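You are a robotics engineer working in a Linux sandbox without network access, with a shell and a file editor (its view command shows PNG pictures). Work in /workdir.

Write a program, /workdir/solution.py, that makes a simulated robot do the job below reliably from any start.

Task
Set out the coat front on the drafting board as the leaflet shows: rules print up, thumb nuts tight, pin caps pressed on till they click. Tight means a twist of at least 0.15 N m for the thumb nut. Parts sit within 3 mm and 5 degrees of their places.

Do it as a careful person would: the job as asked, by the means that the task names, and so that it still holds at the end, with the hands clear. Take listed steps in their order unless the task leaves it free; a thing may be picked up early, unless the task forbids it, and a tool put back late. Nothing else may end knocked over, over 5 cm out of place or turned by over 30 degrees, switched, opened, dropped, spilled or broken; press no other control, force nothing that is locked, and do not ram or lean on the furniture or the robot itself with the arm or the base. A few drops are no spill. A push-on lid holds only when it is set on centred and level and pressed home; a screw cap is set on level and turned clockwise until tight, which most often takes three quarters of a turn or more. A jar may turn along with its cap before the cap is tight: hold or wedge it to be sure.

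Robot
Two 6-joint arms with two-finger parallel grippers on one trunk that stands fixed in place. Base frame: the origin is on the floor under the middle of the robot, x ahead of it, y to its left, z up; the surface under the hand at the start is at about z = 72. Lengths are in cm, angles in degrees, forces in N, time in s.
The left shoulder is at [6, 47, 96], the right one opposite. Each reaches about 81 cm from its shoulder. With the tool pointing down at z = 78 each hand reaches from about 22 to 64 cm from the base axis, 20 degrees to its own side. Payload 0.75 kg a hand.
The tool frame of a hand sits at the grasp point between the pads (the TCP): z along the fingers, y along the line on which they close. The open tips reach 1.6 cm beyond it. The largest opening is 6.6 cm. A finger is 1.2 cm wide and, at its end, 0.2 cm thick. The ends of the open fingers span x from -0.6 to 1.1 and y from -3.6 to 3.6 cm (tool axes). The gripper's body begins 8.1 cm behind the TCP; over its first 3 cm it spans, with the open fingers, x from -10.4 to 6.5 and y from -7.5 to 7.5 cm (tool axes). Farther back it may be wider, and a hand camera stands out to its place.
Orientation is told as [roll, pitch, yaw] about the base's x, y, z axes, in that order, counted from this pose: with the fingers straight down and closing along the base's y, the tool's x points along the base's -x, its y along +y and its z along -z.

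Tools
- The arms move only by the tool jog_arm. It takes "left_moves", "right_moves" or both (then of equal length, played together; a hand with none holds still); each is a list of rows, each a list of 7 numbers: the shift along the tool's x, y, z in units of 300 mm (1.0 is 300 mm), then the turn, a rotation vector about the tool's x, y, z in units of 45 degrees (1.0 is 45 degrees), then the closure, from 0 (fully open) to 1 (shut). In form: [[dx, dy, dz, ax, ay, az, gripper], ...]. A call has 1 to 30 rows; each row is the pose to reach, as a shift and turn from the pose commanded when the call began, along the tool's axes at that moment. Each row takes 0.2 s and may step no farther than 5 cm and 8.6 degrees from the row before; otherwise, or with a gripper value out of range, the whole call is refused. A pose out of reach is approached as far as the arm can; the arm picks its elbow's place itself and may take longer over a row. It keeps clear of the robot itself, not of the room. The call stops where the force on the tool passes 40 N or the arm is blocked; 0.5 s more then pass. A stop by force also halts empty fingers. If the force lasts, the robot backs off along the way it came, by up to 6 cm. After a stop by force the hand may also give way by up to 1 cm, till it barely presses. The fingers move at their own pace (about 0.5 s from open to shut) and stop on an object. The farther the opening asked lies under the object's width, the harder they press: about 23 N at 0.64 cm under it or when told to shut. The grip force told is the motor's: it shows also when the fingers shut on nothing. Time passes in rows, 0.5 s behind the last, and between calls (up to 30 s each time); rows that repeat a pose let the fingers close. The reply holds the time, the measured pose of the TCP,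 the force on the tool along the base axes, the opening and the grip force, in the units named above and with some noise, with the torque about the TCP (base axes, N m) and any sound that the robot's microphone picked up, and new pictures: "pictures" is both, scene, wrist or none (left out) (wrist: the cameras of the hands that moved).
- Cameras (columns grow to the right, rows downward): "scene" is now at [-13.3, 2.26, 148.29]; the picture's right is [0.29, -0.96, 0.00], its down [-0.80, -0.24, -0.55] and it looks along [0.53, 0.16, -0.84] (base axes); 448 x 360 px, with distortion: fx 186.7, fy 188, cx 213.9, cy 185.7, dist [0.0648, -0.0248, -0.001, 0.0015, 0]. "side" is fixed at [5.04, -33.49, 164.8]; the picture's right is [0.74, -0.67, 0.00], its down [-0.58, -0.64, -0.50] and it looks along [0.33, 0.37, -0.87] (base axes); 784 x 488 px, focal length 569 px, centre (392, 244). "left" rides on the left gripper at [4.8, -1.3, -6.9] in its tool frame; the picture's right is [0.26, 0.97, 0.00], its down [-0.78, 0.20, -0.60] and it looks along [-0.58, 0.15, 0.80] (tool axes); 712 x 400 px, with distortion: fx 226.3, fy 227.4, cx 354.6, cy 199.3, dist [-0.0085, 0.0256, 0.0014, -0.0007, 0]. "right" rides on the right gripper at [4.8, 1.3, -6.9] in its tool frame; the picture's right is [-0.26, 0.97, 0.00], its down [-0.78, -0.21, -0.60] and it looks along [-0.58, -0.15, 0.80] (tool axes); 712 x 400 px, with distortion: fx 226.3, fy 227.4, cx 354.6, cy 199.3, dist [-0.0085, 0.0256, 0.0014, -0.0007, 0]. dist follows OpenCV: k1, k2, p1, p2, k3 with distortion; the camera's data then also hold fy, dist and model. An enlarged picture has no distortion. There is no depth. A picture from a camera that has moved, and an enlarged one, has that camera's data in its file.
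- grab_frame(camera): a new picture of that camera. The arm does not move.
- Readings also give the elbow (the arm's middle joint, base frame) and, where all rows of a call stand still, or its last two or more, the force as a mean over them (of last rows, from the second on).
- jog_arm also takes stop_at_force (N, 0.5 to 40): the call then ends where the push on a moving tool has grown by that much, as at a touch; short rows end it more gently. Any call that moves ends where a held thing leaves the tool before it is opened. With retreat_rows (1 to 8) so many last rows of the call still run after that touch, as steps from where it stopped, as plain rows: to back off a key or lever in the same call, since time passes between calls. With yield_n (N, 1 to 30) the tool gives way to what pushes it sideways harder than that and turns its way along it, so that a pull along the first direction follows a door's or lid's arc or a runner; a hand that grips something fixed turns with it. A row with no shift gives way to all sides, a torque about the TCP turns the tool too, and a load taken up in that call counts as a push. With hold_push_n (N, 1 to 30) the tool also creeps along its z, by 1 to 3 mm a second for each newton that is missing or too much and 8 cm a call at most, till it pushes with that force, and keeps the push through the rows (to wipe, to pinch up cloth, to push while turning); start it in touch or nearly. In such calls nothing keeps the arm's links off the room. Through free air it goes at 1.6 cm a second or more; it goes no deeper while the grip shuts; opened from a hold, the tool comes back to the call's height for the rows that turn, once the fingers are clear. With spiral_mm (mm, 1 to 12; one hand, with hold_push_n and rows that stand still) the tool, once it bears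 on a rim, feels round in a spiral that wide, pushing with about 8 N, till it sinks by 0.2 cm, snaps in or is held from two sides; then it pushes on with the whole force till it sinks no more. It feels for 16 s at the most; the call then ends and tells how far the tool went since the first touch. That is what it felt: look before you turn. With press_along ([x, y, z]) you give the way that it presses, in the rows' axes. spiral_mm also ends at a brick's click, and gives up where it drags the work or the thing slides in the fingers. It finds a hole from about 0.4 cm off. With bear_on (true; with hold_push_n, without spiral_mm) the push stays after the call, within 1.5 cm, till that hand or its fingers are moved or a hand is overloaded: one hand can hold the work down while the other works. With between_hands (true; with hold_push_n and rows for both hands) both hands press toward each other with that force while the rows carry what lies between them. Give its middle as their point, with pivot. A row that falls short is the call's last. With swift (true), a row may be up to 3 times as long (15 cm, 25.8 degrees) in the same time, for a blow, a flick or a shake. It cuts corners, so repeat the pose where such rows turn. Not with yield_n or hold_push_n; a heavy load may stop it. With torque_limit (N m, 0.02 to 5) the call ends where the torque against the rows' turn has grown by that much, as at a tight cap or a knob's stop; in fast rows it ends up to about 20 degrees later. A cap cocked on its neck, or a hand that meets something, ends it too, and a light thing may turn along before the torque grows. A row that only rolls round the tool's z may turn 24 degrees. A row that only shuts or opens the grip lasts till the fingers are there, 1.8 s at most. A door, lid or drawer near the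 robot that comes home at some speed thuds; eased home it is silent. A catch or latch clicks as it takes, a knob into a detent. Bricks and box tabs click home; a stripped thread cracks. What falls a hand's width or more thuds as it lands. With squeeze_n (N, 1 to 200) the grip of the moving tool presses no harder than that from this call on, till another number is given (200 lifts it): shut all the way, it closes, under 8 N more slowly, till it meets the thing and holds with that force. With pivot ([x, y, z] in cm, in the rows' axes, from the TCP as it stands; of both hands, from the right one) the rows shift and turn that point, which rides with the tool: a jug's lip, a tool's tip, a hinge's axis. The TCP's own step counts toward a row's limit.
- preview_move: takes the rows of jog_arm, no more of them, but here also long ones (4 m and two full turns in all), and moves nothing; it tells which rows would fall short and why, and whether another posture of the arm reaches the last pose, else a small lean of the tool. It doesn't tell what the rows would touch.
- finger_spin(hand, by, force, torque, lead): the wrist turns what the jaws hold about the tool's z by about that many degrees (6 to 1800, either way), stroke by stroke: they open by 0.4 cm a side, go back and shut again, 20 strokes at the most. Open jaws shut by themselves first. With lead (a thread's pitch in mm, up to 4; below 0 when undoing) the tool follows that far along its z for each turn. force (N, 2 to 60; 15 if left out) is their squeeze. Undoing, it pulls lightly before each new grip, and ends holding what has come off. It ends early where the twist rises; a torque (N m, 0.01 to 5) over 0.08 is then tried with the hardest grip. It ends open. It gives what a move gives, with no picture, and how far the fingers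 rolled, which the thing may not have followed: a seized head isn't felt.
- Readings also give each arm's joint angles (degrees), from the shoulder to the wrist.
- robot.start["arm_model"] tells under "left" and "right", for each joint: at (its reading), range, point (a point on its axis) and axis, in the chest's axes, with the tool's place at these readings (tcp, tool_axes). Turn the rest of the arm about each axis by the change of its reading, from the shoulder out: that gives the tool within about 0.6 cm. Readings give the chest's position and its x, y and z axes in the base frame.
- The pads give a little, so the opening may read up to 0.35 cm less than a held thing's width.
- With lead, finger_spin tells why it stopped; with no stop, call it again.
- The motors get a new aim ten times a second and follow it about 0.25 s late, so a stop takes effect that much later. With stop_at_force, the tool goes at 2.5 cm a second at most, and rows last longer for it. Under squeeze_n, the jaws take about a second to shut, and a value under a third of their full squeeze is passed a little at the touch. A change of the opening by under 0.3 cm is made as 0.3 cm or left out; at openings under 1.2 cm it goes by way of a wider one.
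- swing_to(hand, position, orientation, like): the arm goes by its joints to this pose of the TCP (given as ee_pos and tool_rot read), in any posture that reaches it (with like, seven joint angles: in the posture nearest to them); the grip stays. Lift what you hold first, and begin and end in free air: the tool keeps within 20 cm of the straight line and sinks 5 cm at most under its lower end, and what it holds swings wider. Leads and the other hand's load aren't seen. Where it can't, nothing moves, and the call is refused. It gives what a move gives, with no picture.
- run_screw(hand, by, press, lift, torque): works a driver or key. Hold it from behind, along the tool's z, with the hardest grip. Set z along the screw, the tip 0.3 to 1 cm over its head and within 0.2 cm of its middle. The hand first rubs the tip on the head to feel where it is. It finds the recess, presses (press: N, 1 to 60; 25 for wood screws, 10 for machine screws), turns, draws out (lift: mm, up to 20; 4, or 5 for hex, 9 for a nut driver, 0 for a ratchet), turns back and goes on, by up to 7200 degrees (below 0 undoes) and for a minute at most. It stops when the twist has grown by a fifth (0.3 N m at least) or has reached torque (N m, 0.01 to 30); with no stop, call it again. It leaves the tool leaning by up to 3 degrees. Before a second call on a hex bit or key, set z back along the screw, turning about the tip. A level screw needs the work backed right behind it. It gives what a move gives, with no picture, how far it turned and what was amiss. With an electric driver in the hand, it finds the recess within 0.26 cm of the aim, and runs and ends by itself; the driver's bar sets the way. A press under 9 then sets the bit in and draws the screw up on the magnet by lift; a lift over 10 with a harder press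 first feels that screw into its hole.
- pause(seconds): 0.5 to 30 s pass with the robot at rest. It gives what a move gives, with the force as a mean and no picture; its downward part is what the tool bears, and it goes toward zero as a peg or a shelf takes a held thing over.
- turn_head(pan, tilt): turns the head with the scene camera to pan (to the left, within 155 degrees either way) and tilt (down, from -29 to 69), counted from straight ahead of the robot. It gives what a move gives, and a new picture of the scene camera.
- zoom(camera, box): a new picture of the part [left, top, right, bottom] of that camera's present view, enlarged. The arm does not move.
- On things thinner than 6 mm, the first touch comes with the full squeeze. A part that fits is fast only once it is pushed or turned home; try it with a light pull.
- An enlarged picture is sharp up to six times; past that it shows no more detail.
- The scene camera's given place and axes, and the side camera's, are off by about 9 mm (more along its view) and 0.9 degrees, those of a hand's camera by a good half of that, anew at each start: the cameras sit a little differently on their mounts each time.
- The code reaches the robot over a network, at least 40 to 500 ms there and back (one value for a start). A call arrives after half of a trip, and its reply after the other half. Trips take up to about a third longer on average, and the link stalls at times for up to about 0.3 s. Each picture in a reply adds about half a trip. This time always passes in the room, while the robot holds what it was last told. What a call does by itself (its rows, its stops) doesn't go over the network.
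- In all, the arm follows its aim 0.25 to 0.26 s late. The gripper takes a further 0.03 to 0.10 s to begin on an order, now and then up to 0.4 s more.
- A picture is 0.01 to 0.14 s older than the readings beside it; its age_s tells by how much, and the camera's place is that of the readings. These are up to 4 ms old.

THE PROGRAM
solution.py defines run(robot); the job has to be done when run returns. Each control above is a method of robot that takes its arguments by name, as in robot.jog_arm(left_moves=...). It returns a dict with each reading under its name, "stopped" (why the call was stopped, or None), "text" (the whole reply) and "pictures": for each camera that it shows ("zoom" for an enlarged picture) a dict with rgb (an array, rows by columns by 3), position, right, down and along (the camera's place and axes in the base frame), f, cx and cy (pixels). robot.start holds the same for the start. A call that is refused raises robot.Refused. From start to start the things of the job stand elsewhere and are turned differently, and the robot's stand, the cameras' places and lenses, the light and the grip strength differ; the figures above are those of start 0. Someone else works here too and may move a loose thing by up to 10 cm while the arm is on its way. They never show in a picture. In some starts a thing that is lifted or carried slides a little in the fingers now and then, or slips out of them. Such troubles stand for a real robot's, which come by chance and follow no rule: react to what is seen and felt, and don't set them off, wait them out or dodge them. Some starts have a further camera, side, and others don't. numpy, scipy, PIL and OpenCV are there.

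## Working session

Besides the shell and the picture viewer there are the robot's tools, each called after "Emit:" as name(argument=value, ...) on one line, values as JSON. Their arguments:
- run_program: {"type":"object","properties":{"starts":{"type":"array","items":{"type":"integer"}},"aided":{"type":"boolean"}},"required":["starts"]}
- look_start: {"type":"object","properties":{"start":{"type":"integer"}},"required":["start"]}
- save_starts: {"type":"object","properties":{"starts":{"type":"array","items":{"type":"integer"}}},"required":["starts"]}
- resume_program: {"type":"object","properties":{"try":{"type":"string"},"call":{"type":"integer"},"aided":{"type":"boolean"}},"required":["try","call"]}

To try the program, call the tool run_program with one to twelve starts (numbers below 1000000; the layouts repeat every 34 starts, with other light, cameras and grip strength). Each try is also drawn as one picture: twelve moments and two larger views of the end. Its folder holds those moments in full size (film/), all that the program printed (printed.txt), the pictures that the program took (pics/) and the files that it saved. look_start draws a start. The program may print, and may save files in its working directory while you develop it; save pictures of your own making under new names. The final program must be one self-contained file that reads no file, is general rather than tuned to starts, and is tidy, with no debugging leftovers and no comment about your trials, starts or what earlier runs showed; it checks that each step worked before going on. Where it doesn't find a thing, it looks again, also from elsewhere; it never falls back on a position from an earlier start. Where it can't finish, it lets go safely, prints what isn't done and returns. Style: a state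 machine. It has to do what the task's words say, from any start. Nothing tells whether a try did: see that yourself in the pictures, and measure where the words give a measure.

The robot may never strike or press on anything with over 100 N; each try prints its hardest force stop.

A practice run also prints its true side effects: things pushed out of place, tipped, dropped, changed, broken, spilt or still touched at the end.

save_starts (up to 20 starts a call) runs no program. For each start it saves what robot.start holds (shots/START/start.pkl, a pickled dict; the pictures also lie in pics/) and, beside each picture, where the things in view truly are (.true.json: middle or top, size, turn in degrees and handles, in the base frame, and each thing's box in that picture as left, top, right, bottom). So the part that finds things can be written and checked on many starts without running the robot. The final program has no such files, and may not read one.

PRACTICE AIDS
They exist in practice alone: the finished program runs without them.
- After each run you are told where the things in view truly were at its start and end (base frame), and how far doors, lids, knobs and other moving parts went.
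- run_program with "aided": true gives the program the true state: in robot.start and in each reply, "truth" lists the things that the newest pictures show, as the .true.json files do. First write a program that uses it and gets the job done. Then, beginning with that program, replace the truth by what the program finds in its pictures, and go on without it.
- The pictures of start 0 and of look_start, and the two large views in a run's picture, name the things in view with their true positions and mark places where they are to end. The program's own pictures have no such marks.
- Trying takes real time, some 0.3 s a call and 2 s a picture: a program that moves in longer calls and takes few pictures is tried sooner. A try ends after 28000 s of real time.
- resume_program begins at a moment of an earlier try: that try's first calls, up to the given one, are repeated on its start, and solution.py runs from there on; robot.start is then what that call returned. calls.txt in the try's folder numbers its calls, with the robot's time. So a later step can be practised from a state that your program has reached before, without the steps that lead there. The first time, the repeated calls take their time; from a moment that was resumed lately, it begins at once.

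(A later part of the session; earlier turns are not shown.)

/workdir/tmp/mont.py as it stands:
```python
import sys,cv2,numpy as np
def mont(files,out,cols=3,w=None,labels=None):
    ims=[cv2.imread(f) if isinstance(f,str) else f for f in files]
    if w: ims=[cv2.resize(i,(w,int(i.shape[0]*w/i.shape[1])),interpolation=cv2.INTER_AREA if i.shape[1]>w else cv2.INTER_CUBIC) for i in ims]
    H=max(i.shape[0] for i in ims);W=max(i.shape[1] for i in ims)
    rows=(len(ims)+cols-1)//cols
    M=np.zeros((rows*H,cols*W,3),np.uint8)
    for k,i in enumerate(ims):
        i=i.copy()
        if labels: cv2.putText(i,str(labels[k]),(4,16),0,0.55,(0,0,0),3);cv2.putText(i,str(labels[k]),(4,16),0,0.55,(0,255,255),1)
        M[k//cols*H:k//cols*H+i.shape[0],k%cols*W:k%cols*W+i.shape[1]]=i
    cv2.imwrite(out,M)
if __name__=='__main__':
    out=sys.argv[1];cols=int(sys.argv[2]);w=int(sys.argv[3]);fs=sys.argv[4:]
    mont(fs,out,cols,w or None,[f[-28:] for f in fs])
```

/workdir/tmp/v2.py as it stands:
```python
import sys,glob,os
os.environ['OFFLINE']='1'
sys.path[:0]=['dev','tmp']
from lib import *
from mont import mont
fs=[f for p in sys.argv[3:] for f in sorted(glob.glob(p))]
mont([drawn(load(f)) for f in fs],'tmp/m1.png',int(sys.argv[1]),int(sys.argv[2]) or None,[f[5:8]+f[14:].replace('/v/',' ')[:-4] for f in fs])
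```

```bash
cd /workdir && d=$(ls -d runs/* | tail -1); echo $d; grep -v -E 'far|near|^shut|^lifted' $d/out.txt | sed 's/np.float64//g' | cut -c1-250
```

```text
runs/019_start0
restore ((0.0), '/workdir/runs/015_start0/ck/index.txt', 45)
hold ((6.295070951619859), -2, 0, 0, array([37.38, 37.72, 58.08, 58.19]))
down t 186.6 tcp [43.18 45.84 74.98] F [ 9.  -1.  -5.7] Tq [0.06, 0.13, 0.04] open 3.41 grip 0.1 None [-1.18 -1.24 -0.12 -0.07  0.04 -0.35]
3 lifted 110 0.95 0.95 hold change [ 0.2   0.52 -1.8  -0.31 -0.65 -0.32] board 0 0 [0. 0. 0. 0. 0. 0.]
4 over 97 0.98 0.98 hold change [0.09 0.07 0.79 0.93 1.19 0.45] board 74 70 [ 0.06  0.19 -0.27 -0.06 -0.08  0.02]
5 settled 99 0.95 0.95 hold change [ 0.1  -0.13  0.06  0.5   0.22  0.11] board 81 79 [-0.06  0.    0.09 -0.01 -0.02 -0.02]
start t 203.0 tcp [49.79  8.69 78.18] F [ 13.  -11.6  -4. ] Tq [0.06, -0.07, 0.06] open 1.9 grip 22.8 None [-0.03 -0.55 26.34  0.13 -0.43 -0.  ]
down t 206.3 tcp [49.92  8.45 76.94] F [-7.3  5.3 19.3] Tq [0.26, 0.39, 0.03] open 1.9 grip 23.3 None [ 1.14 -3.16 13.63 -0.55 -0.18 -0.04]
6 down 98 0.87 0.87 hold change [ 1.47 -0.55 -5.11 -0.35 -1.75 -0.44] board 75 70 [ 0.09 -0.1  -0.11  0.01 -0.02  0.03]
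7 placed 196 0.94 moved [ 0.3   0.1   2.16 -1.25  0.37  0.3 ] at [50.   10.85 74.22]
([48.9, 11.4, 74.2], 85.0, 0)
hold ((6.750474123532682), -2, 0, 0, array([37.9 , 38.23, 48.16, 48.29]))
down t 220.3 tcp [43.52 51.2  74.99] F [-4.4  0.3  3.1] Tq [0.02, 0.1, -0.16] open 3.51 grip 0.2 None [ 0.73  0.33 -0.28  0.24 -0.07 -0.07]
10 lifted 107 0.95 0.95 hold change [-0.25 -0.38 -1.53 -0.09 -0.35 -0.  ] board 0 0 [0. 0. 0. 0. 0. 0.]
11 over 103 0.98 0.98 hold change [0.29 0.07 0.67 0.38 1.35 0.56] board 52 52 [ 0.21  0.34 -0.33 -0.1   0.29  0.04]
12 settled 104 0.98 0.98 hold change [-0.07 -0.27  0.04 -0.21 -0.25 -0.12] board 52 52 [-0.03  0.03  0.05 -0.1   0.25  0.06]
start t 233.6 tcp [36.9  10.15 78.14] F [ 1.9 -1.9 -6.1] Tq [0.06, 0.02, 0.04] open 1.9 grip 22.8 None [-0.14 -0.05 26.21 -0.31  0.23  0.07]
down t 236.8 tcp [36.99  9.81 76.26] F [-8.   7.4 17.9] Tq [0.22, 0.21, -0.1] open 1.9 grip 22.9 None [ 0.76 -3.42  7.35 -0.36  0.06  0.32]
13 down 102 0.84 0.84 hold change [-0.61 -0.65 -5.46 -0.65 -3.5  -1.5 ] board 54 54 [ 0.5  -0.04 -0.46 -0.18  0.2   0.13]
14 placed 197 0.93 moved [ 0.59 -0.03  1.69 -1.12  0.39  0.1 ] at [37.09 12.01 74.17]
([36.0, 12.6, 74.2], 85.0, 0)
hold ((2.9105198882985266), -2, 0, 0, array([50.74, 50.99, 57.13, 57.28]))
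down t 257.4 tcp [ 49.96 -21.41  75.25] F [ 0.4  3.2 11.2] Tq [-0.3, 0.39, -0.07] open 3.43 grip 0.7 None [-1.43  2.41  1.68  0.19  0.21 -0.01]
17 lifted 125 0.95 0.95 hold change [-0.85 -0.39 -0.14 -0.08  0.05 -0.54] board 8 8 [ 0.06 -0.42 -0.43  0.05 -0.02  0.02]
18 over 129 0.91 0.91 hold change [-1.21  0.1  -0.2  -0.03 -0.32  0.17] board 40 40 [ 0.    0.03 -0.17 -0.01 -0.04  0.  ]
19 settled 129 0.91 0.91 hold change [ 0.84  0.03 -0.11 -0.38  0.13 -0.12] board 38 38 [ 0.17 -0.04 -0.24 -0.02  0.01 -0.01]
start t 269.4 tcp [40.17 -1.27 77.54] F [4.5 4.9 1.4] Tq [-0.1, 0.02, 0.15] open 1.9 grip 23.4 None [-0.98 -0.37 13.05  0.53 -0.24 -0.11]
down t 272.0 tcp [40.43 -0.79 77.38] F [-11.3 -17.2  16.1] Tq [-0.07, 0.16, -0.16] open 1.9 grip 22.6 None [ 1.56  4.46 11.48  1.02 -0.28 -0.47]
20 down 127 0.92 0.92 hold change [-0.45 -0.2  -0.42  1.24 -0.09  1.53] board 37 37 [-0.03  0.09 -0.21 -0.02  0.02  0.03]
21 placed 140 0.26 moved [-0.67 -0.13 -0.99  0.11 -0.25 -0.11] at [42.27 -1.53 74.4 ]
([41.3, -0.3, 74.7], -11.0, 0)
== checkpoint call 104 t 275.3 pocket
down t 284.1 tcp [ 40.76 -11.91  74.99] F [ 7.4  9.5 -5.7] Tq [-0.04, 0.13, -0.12] open 4.0 grip 0.0 None [ 1.07  1.02  0.2   0.04 -0.22  0.27]
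24 lifted 89 0.98 1.00 hold change [-1.83  0.36 -0.55 -0.27  0.08 -6.82] board 31 31 [0.02 0.   0.51 0.02 0.08 0.06]
25 over 93 0.89 0.91 hold change [ 0.1  -0.83 -0.06  0.06 -0.06 -0.08] board 110 109 [ 0.01  0.37  0.06 -0.03  0.02  0.  ]
26 settled 95 0.94 0.96 hold change [-0.13 -0.33  0.02  0.1  -0.04 -0.02] board 98 98 [-0.28  0.07 -0.02  0.02  0.01  0.03]
start t 295.1 tcp [35.94 -0.9  78.23] F [ -6.  -12.7   1.1] Tq [0.15, 0.01, -0.02] open 2.31 grip 22.5 None [ 0.03 -0.03  0.27]
down t 297.2 tcp [35.96 -0.91 77.75] F [ -9.4 -16.4  14.7] Tq [0.1, 0.14, -0.2] open 2.31 grip 23.3 None [ 0.05 -0.04 -0.21] ([34.8, -0.3, 76.3], -143.0, 0)
turn 35 t 300.9 tcp [35.92 -0.91 77.74] F [ 6.2  6.8 11.2] Tq [-0.31, 0.13, 0.19] open 2.31 grip 23.1 None -55.12081639265127 {} ([34.8, -0.3, 76.3], -178.0, 0)
turn 70 t 303.0 tcp [35.89 -0.92 77.73] F [-1.1 -2.1  9.3] Tq [-0.18, 0.02, 0.13] open 2.31 grip 23.2 None -20.106355038524136 {} ([34.8, -0.3, 76.3], 147.0, 0)
turn 105 t 305.0 tcp [35.84 -0.89 77.71] F [-3.5 -6.7  8.2] Tq [-0.2, -0.07, 0.17] open 2.31 grip 22.8 None 14.954210350578155 {} ([34.8, -0.3, 76.3], 112.0, 0)
turn 140 t 307.1 tcp [35.83 -0.87 77.7 ] F [-3.  -2.4  7.8] Tq [0.04, 0.11, 0.14] open 2.31 grip 23.3 None 49.996751568035286 {} ([34.8, -0.3, 76.3], 77.0, 0)
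turn 175 t 309.1 tcp [35.84 -0.85 77.69] F [4.  6.8 9.4] Tq [-0.21, 0.27, 0.11] open 2.31 grip 23.4 None 84.90500831956666 {} ([34.8, -0.3, 76.3], 43.0, 0)
turn 210 t 311.2 tcp [35.85 -0.84 77.68] F [-5.9 -9.2  9.2] Tq [0.14, 0.17, 0.12] open 2.31 grip 23.0 None 120.08680472116538 {} ([34.8, -0.3, 76.3], 7.0, 0)
turn 35 t 323.4 tcp [35.95 -1.19 76.48] F [-1.8 -2.8  9. ] Tq [-0.16, 0.14, 0.16] open 2.26 grip 22.6 None -55.04471051226905 {} ([34.7, -0.4, 76.3], -31.0, 0)
turn 70 t 325.4 tcp [35.79 -1.23 76.3 ] F [ -7.  -10.1   8.4] Tq [0.13, -0.09, 0.19] open 2.08 grip 24.0 None -19.587412006995343 {} ([34.7, -0.4, 76.3], -76.0, 0)
turn 105 t 327.5 tcp [35.66 -1.14 76.26] F [ -9.8 -13.6   9.5] Tq [-0.26, 0.15, 0.16] open 2.05 grip 23.0 None 15.10596741092394 {} ([34.7, -0.4, 76.2], -111.0, 0)
turn 140 t 329.6 tcp [35.66 -1.   76.15] F [-14.  -20.7   9.3] Tq [0.23, -0.06, 0.14] open 2.05 grip 23.0 None 50.44627806554066 {} ([34.7, -0.4, 76.2], -147.0, 0)
turn 175 t 333.2 tcp [35.64 -0.86 76.15] F [3.  6.1 9.3] Tq [0.03, 0.55, 0.47] open 2.05 grip 23.0 None 84.60987654949751 {} ([34.7, -0.4, 76.2], 180.0, 0)
turn 210 t 335.3 tcp [35.69 -0.78 76.16] F [-5.9 -6.   6.8] Tq [0.21, 0.12, 0.59] open 2.08 grip 22.7 None 119.3108420807189 {} ([34.7, -0.4, 76.2], 145.0, 0)
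turn 35 t 347.5 tcp [36.38 -2.   75.67] F [ -9.4 -17.2  14.9] Tq [0.49, -0.45, 0.62] open 1.95 grip 22.9 None -55.40329333862612 {} ([34.7, -0.4, 76.2], 94.0, 0)
27 nut 115 0.92 moved [ 0.02 -0.05  4.58  0.05 -0.03 -6.69] at [35.86 -0.94 75.46]
== checkpoint call 158 t 352.0 nut
down t 361.1 tcp [ 35.71 -11.51  74.95] F [ 0.   0.4 -5.2] Tq [-0.12, 0.08, 0.05] open 2.96 grip 0.1 None [-0.11 -0.25  0.03 -0.01  0.05 -0.21]
30 lifted 38 0.73 0.79 hold change [ 0.32  0.35 -2.04 -0.56  0.24  0.4 ] board 25 21 [-0.35 -0.59  0.5   0.04 -0.02  0.07]
31 over 42 0.84 0.83 hold change [ 0.63 -0.35  0.18  0.09  0.11  0.17] board 113 113 [-0.35 -0.79 -0.14  0.01  0.03  0.  ]
32 settled 42 0.77 0.74 hold change [-0.24 -0.33  0.    0.21  0.36  0.57] board 108 108 [ 0.13 -0.04  0.02 -0.02  0.09 -0.03]
start t 379.1 tcp [36.1   4.33 78.13] F [ 8.6 18.  -5.7] Tq [-0.13, 0.0, 0.15] open 1.51 grip 22.7 None [-0.12  0.08  0.13]
33 cap down 44 0.76 0.70 hold change [ 2.69 -0.39 -3.83  0.83 -1.3   0.27] board 87 85 [ 0.48  0.03  0.1  -0.04  0.13 -0.09]
34 cap 58 0.59 moved [ 0.14 -0.04 -0.37 -1.09  0.52 -0.84] at [36.36  4.44 74.96]
down t 416.9 tcp [ 30.55 -32.48  76.28] F [0.3 0.2 3.8] Tq [-0.01, -0.07, 0.04] open 2.96 grip 0.1 None [-2.6   1.44  2.36 -1.1  -0.09  0.32]
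37 lifted 41 0.91 0.83 hold change [-0.19 -0.52  0.5   1.01  0.85  0.29] board 7 7 [ 0.34 -0.36  0.41  0.21 -0.03  0.07]
38 over 42 0.93 0.88 hold change [-0.68  0.23  0.29 -0.08 -0.39 -1.6 ] board 34 30 [-0.33 -1.47  0.66 -0.4   0.16 -0.24]
39 settled 45 0.85 0.82 hold change [ 0.81 -0.14 -0.55  0.32  0.61 -0.91] board 75 72 [-0.17 -0.44 -0.15 -0.02 -0.08  0.01]
start t 448.6 tcp [52.5   0.03 77.74] F [ 8.1  7.6 -5.5] Tq [0.13, -0.07, 0.11] open 1.43 grip 23.0 None [ 0.78 -0.71  0.22]
40 peg 61 0.84 moved [ 0.66  0.21 -1.87 -0.29  0.49 -1.  ] at [52.49  1.3  72.61]
```

```bash
cd /workdir && d=runs/019_start0; grep -E '^(cap|peg) ' $d/out.txt | cut -c1-250; grep -i -E 'sound|click|thud|crack|stopped|short' $d/text.txt | sort | uniq -c; grep -A22 '^#15[2-5] ' $d/text.txt | grep -v -E '^left|chest|head' | cut -c1-250 | tail -32; python3 tmp/v2.py 3 560 "$d/v/*down*" "$d/v/0019*" "$d/v/0021*" "$d/v/0027*" "$d/v/003[249]*" "$d/v/0040*"
```

```text
cap -0.3 t 380.4 tcp [36.23  4.22 77.67] F [ -7.4 -11.3   3.1] Tq [-0.07, 0.14, -0.15] open 1.51 grip 22.9 None [ 0.01 -0.05 -0.33] {'stops so far': '1, the hardest at 40 N'} ([35.2, 5.0, 76.4], 141.0, 1)
cap -0.6 t 381.9 tcp [36.24  4.32 77.47] F [ -7.7 -12.6   4.4] Tq [-0.13, 0.17, -0.15] open 1.51 grip 22.7 None [ 0.02  0.06 -0.53] {'stops so far': '1, the hardest at 40 N'} ([35.2, 5.0, 76.1], 141.0, 1)
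cap -1.0 t 383.4 tcp [36.22  4.33 77.31] F [4.3 7.4 7.7] Tq [-0.21, 0.14, 0.06] open 1.51 grip 22.7 None [ 0.    0.07 -0.69] {'stops so far': '1, the hardest at 40 N'} ([35.2, 5.0, 76.0], 141.0, 1)
cap -1.5 t 385.0 tcp [36.24  4.34 77.3 ] F [-0.3  2.3 13.1] Tq [-0.33, 0.17, -0.11] open 1.51 grip 23.0 None [ 0.01  0.07 -0.7 ] {'stops so far': '1, the hardest at 40 N'} ([35.2, 5.0, 76.0], 141.0, 1)
cap -2.0 t 387.1 tcp [36.28  4.36 77.25] F [ -9.6 -14.8  16.5] Tq [-0.28, 0.11, 0.08] open 1.48 grip 23.3 None [ 0.06  0.11 -0.75] {'stops so far': '1, the hardest at 40 N'} ([35.2, 5.0, 76.0], 138.0, 2)
cap -2.5 t 389.5 tcp [36.34  4.47 77.08] F [ -5.7 -10.   16.2] Tq [-0.27, 0.25, 0.08] open 1.48 grip 23.4 None [ 0.13  0.22 -0.92] {'stops so far': '1, the hardest at 40 N'} ([35.2, 5.0, 76.0], 132.0, 3)
cap -3.0 t 392.2 tcp [36.41  4.54 76.88] F [ -6.3 -10.9  22.4] Tq [-0.4, 0.31, 0.03] open 1.46 grip 23.1 None [ 0.2   0.3  -1.12] {'heard': 'snap', 'stops so far': '1, the hardest at 40 N'} ([35.2, 5.0, 75.9], 128.0, 3)
peg -0.3 t 450.4 tcp [51.82  0.62 77.19] F [-5.3 -5.   4.1] Tq [-0.11, -0.03, -0.07] open 1.43 grip 23.1 None [-0.02  0.01 -0.33] {'stops so far': '1, the hardest at 40 N'} ([51.2, 1.7, 75.2], -175.0, 1)
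peg -0.6 t 451.9 tcp [51.87  0.67 77.22] F [-4.3 -3.5  3.2] Tq [-0.14, 0.18, 0.09] open 1.43 grip 22.9 None [ 0.12 -0.03 -0.3 ] {'stops so far': '1, the hardest at 40 N'} ([51.3, 1.8, 75.2], -175.0, 2)
peg -1.0 t 453.6 tcp [51.98  0.72 76.79] F [-1.5  0.   2.9] Tq [-0.15, 0.15, -0.08] open 1.43 grip 23.0 None [ 0.14  0.14 -0.73] {'stops so far': '1, the hardest at 40 N'} ([51.4, 1.9, 74.8], -175.0, 1)
peg -1.5 t 455.3 tcp [51.86  0.66 76.35] F [1.5 3.2 2.6] Tq [-0.04, 0.11, 0.08] open 1.43 grip 23.5 None [ 0.12 -0.01 -1.16] {'stops so far': '1, the hardest at 40 N'} ([51.3, 1.8, 74.4], -175.0, 1)
peg -2.0 t 457.1 tcp [51.99  0.72 76.25] F [-14.3 -12.3   7.4] Tq [0.08, -0.11, -0.1] open 1.43 grip 22.9 None [ 0.14  0.14 -1.26] {'stops so far': '1, the hardest at 40 N'} ([51.4, 1.8, 74.3], -175.0, 1)
peg -2.5 t 459.2 tcp [51.97  0.78 76.27] F [-12.8 -12.4  14.3] Tq [-0.21, 0.4, -0.01] open 1.43 grip 23.4 None [ 0.22  0.13 -1.24] {'stops so far': '1, the hardest at 40 N'} ([51.4, 1.9, 74.3], -175.0, 2)
      1 right hand out of reach, approached as far as the arm can: row 3 (row 3: joint 6 at its end (1 is at the shoulder); short by 0.6 cm and 1.0 degrees)
      1 stopped in row 7 (right hand): the force on the tool passed its limit at 40 N (the readings are from after the stop); the commanded pose is now the measured one
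right_joint angles: [58.6, 54.5, 0.0, 61.5, -3.4, 65.4, -55.4]
right_elbow: [20.52, -23.19, 108.61]
right joints allow a turn about the tool's z of: [230.0, -120.0]
#153 grab_frame {'camera': 'right'}
taken
#154 jog_arm {'right_moves': (7, [0.0209, -0.0127, 0.0012, -0.0086, 0.0005, 0.797, 1.0]), 'torque_limit': 0.3}
time: 349.4
right_ee_pos: [34.73, -1.64, 75.47]
right_tool_rot: [-0.4, 4.2, 90.2]
right_contact_force: [-4.1, -4.5, 0.0]
right_ft_torque: [0.0, 0.04, -0.17]
right_opening: 1.77
right_grasp_force: 23.3
right_joint angles: [58.6, 54.5, 0.0, 61.5, -2.8, 67.4, -30.5]
right_elbow: [20.52, -23.19, 108.61]
right joints allow a turn about the tool's z of: [200.0, -140.0]
stops so far: 1, the hardest at 40 N
--
#155 grab_frame {'camera': 'right'}
taken
#156 jog_arm {'right_moves': (3, [0.0, 0.0, 0.0, 0.0, 0.0, 0.0, 0.4545])}
time: 350.8
right_ee_pos: [34.47, -1.43, 75.5]
right_tool_rot: [-0.6, 4.0, 90.7]
right_contact_force: [-4.1, -5.2, 0.3]
right_mean force: [-0.64, -0.14, 0.76]
right_ft_torque: [0.14, 0.01, -0.13]
right_opening: 3.56
right_grasp_force: 0.1
right_joint angles: [59.0, 54.4, 0.0, 61.6, -2.9, 67.1, -30.5]
right_elbow: [20.4, -23.09, 108.62]
right joints allow a turn about the tool's z of: [200.0, -140.0]
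```

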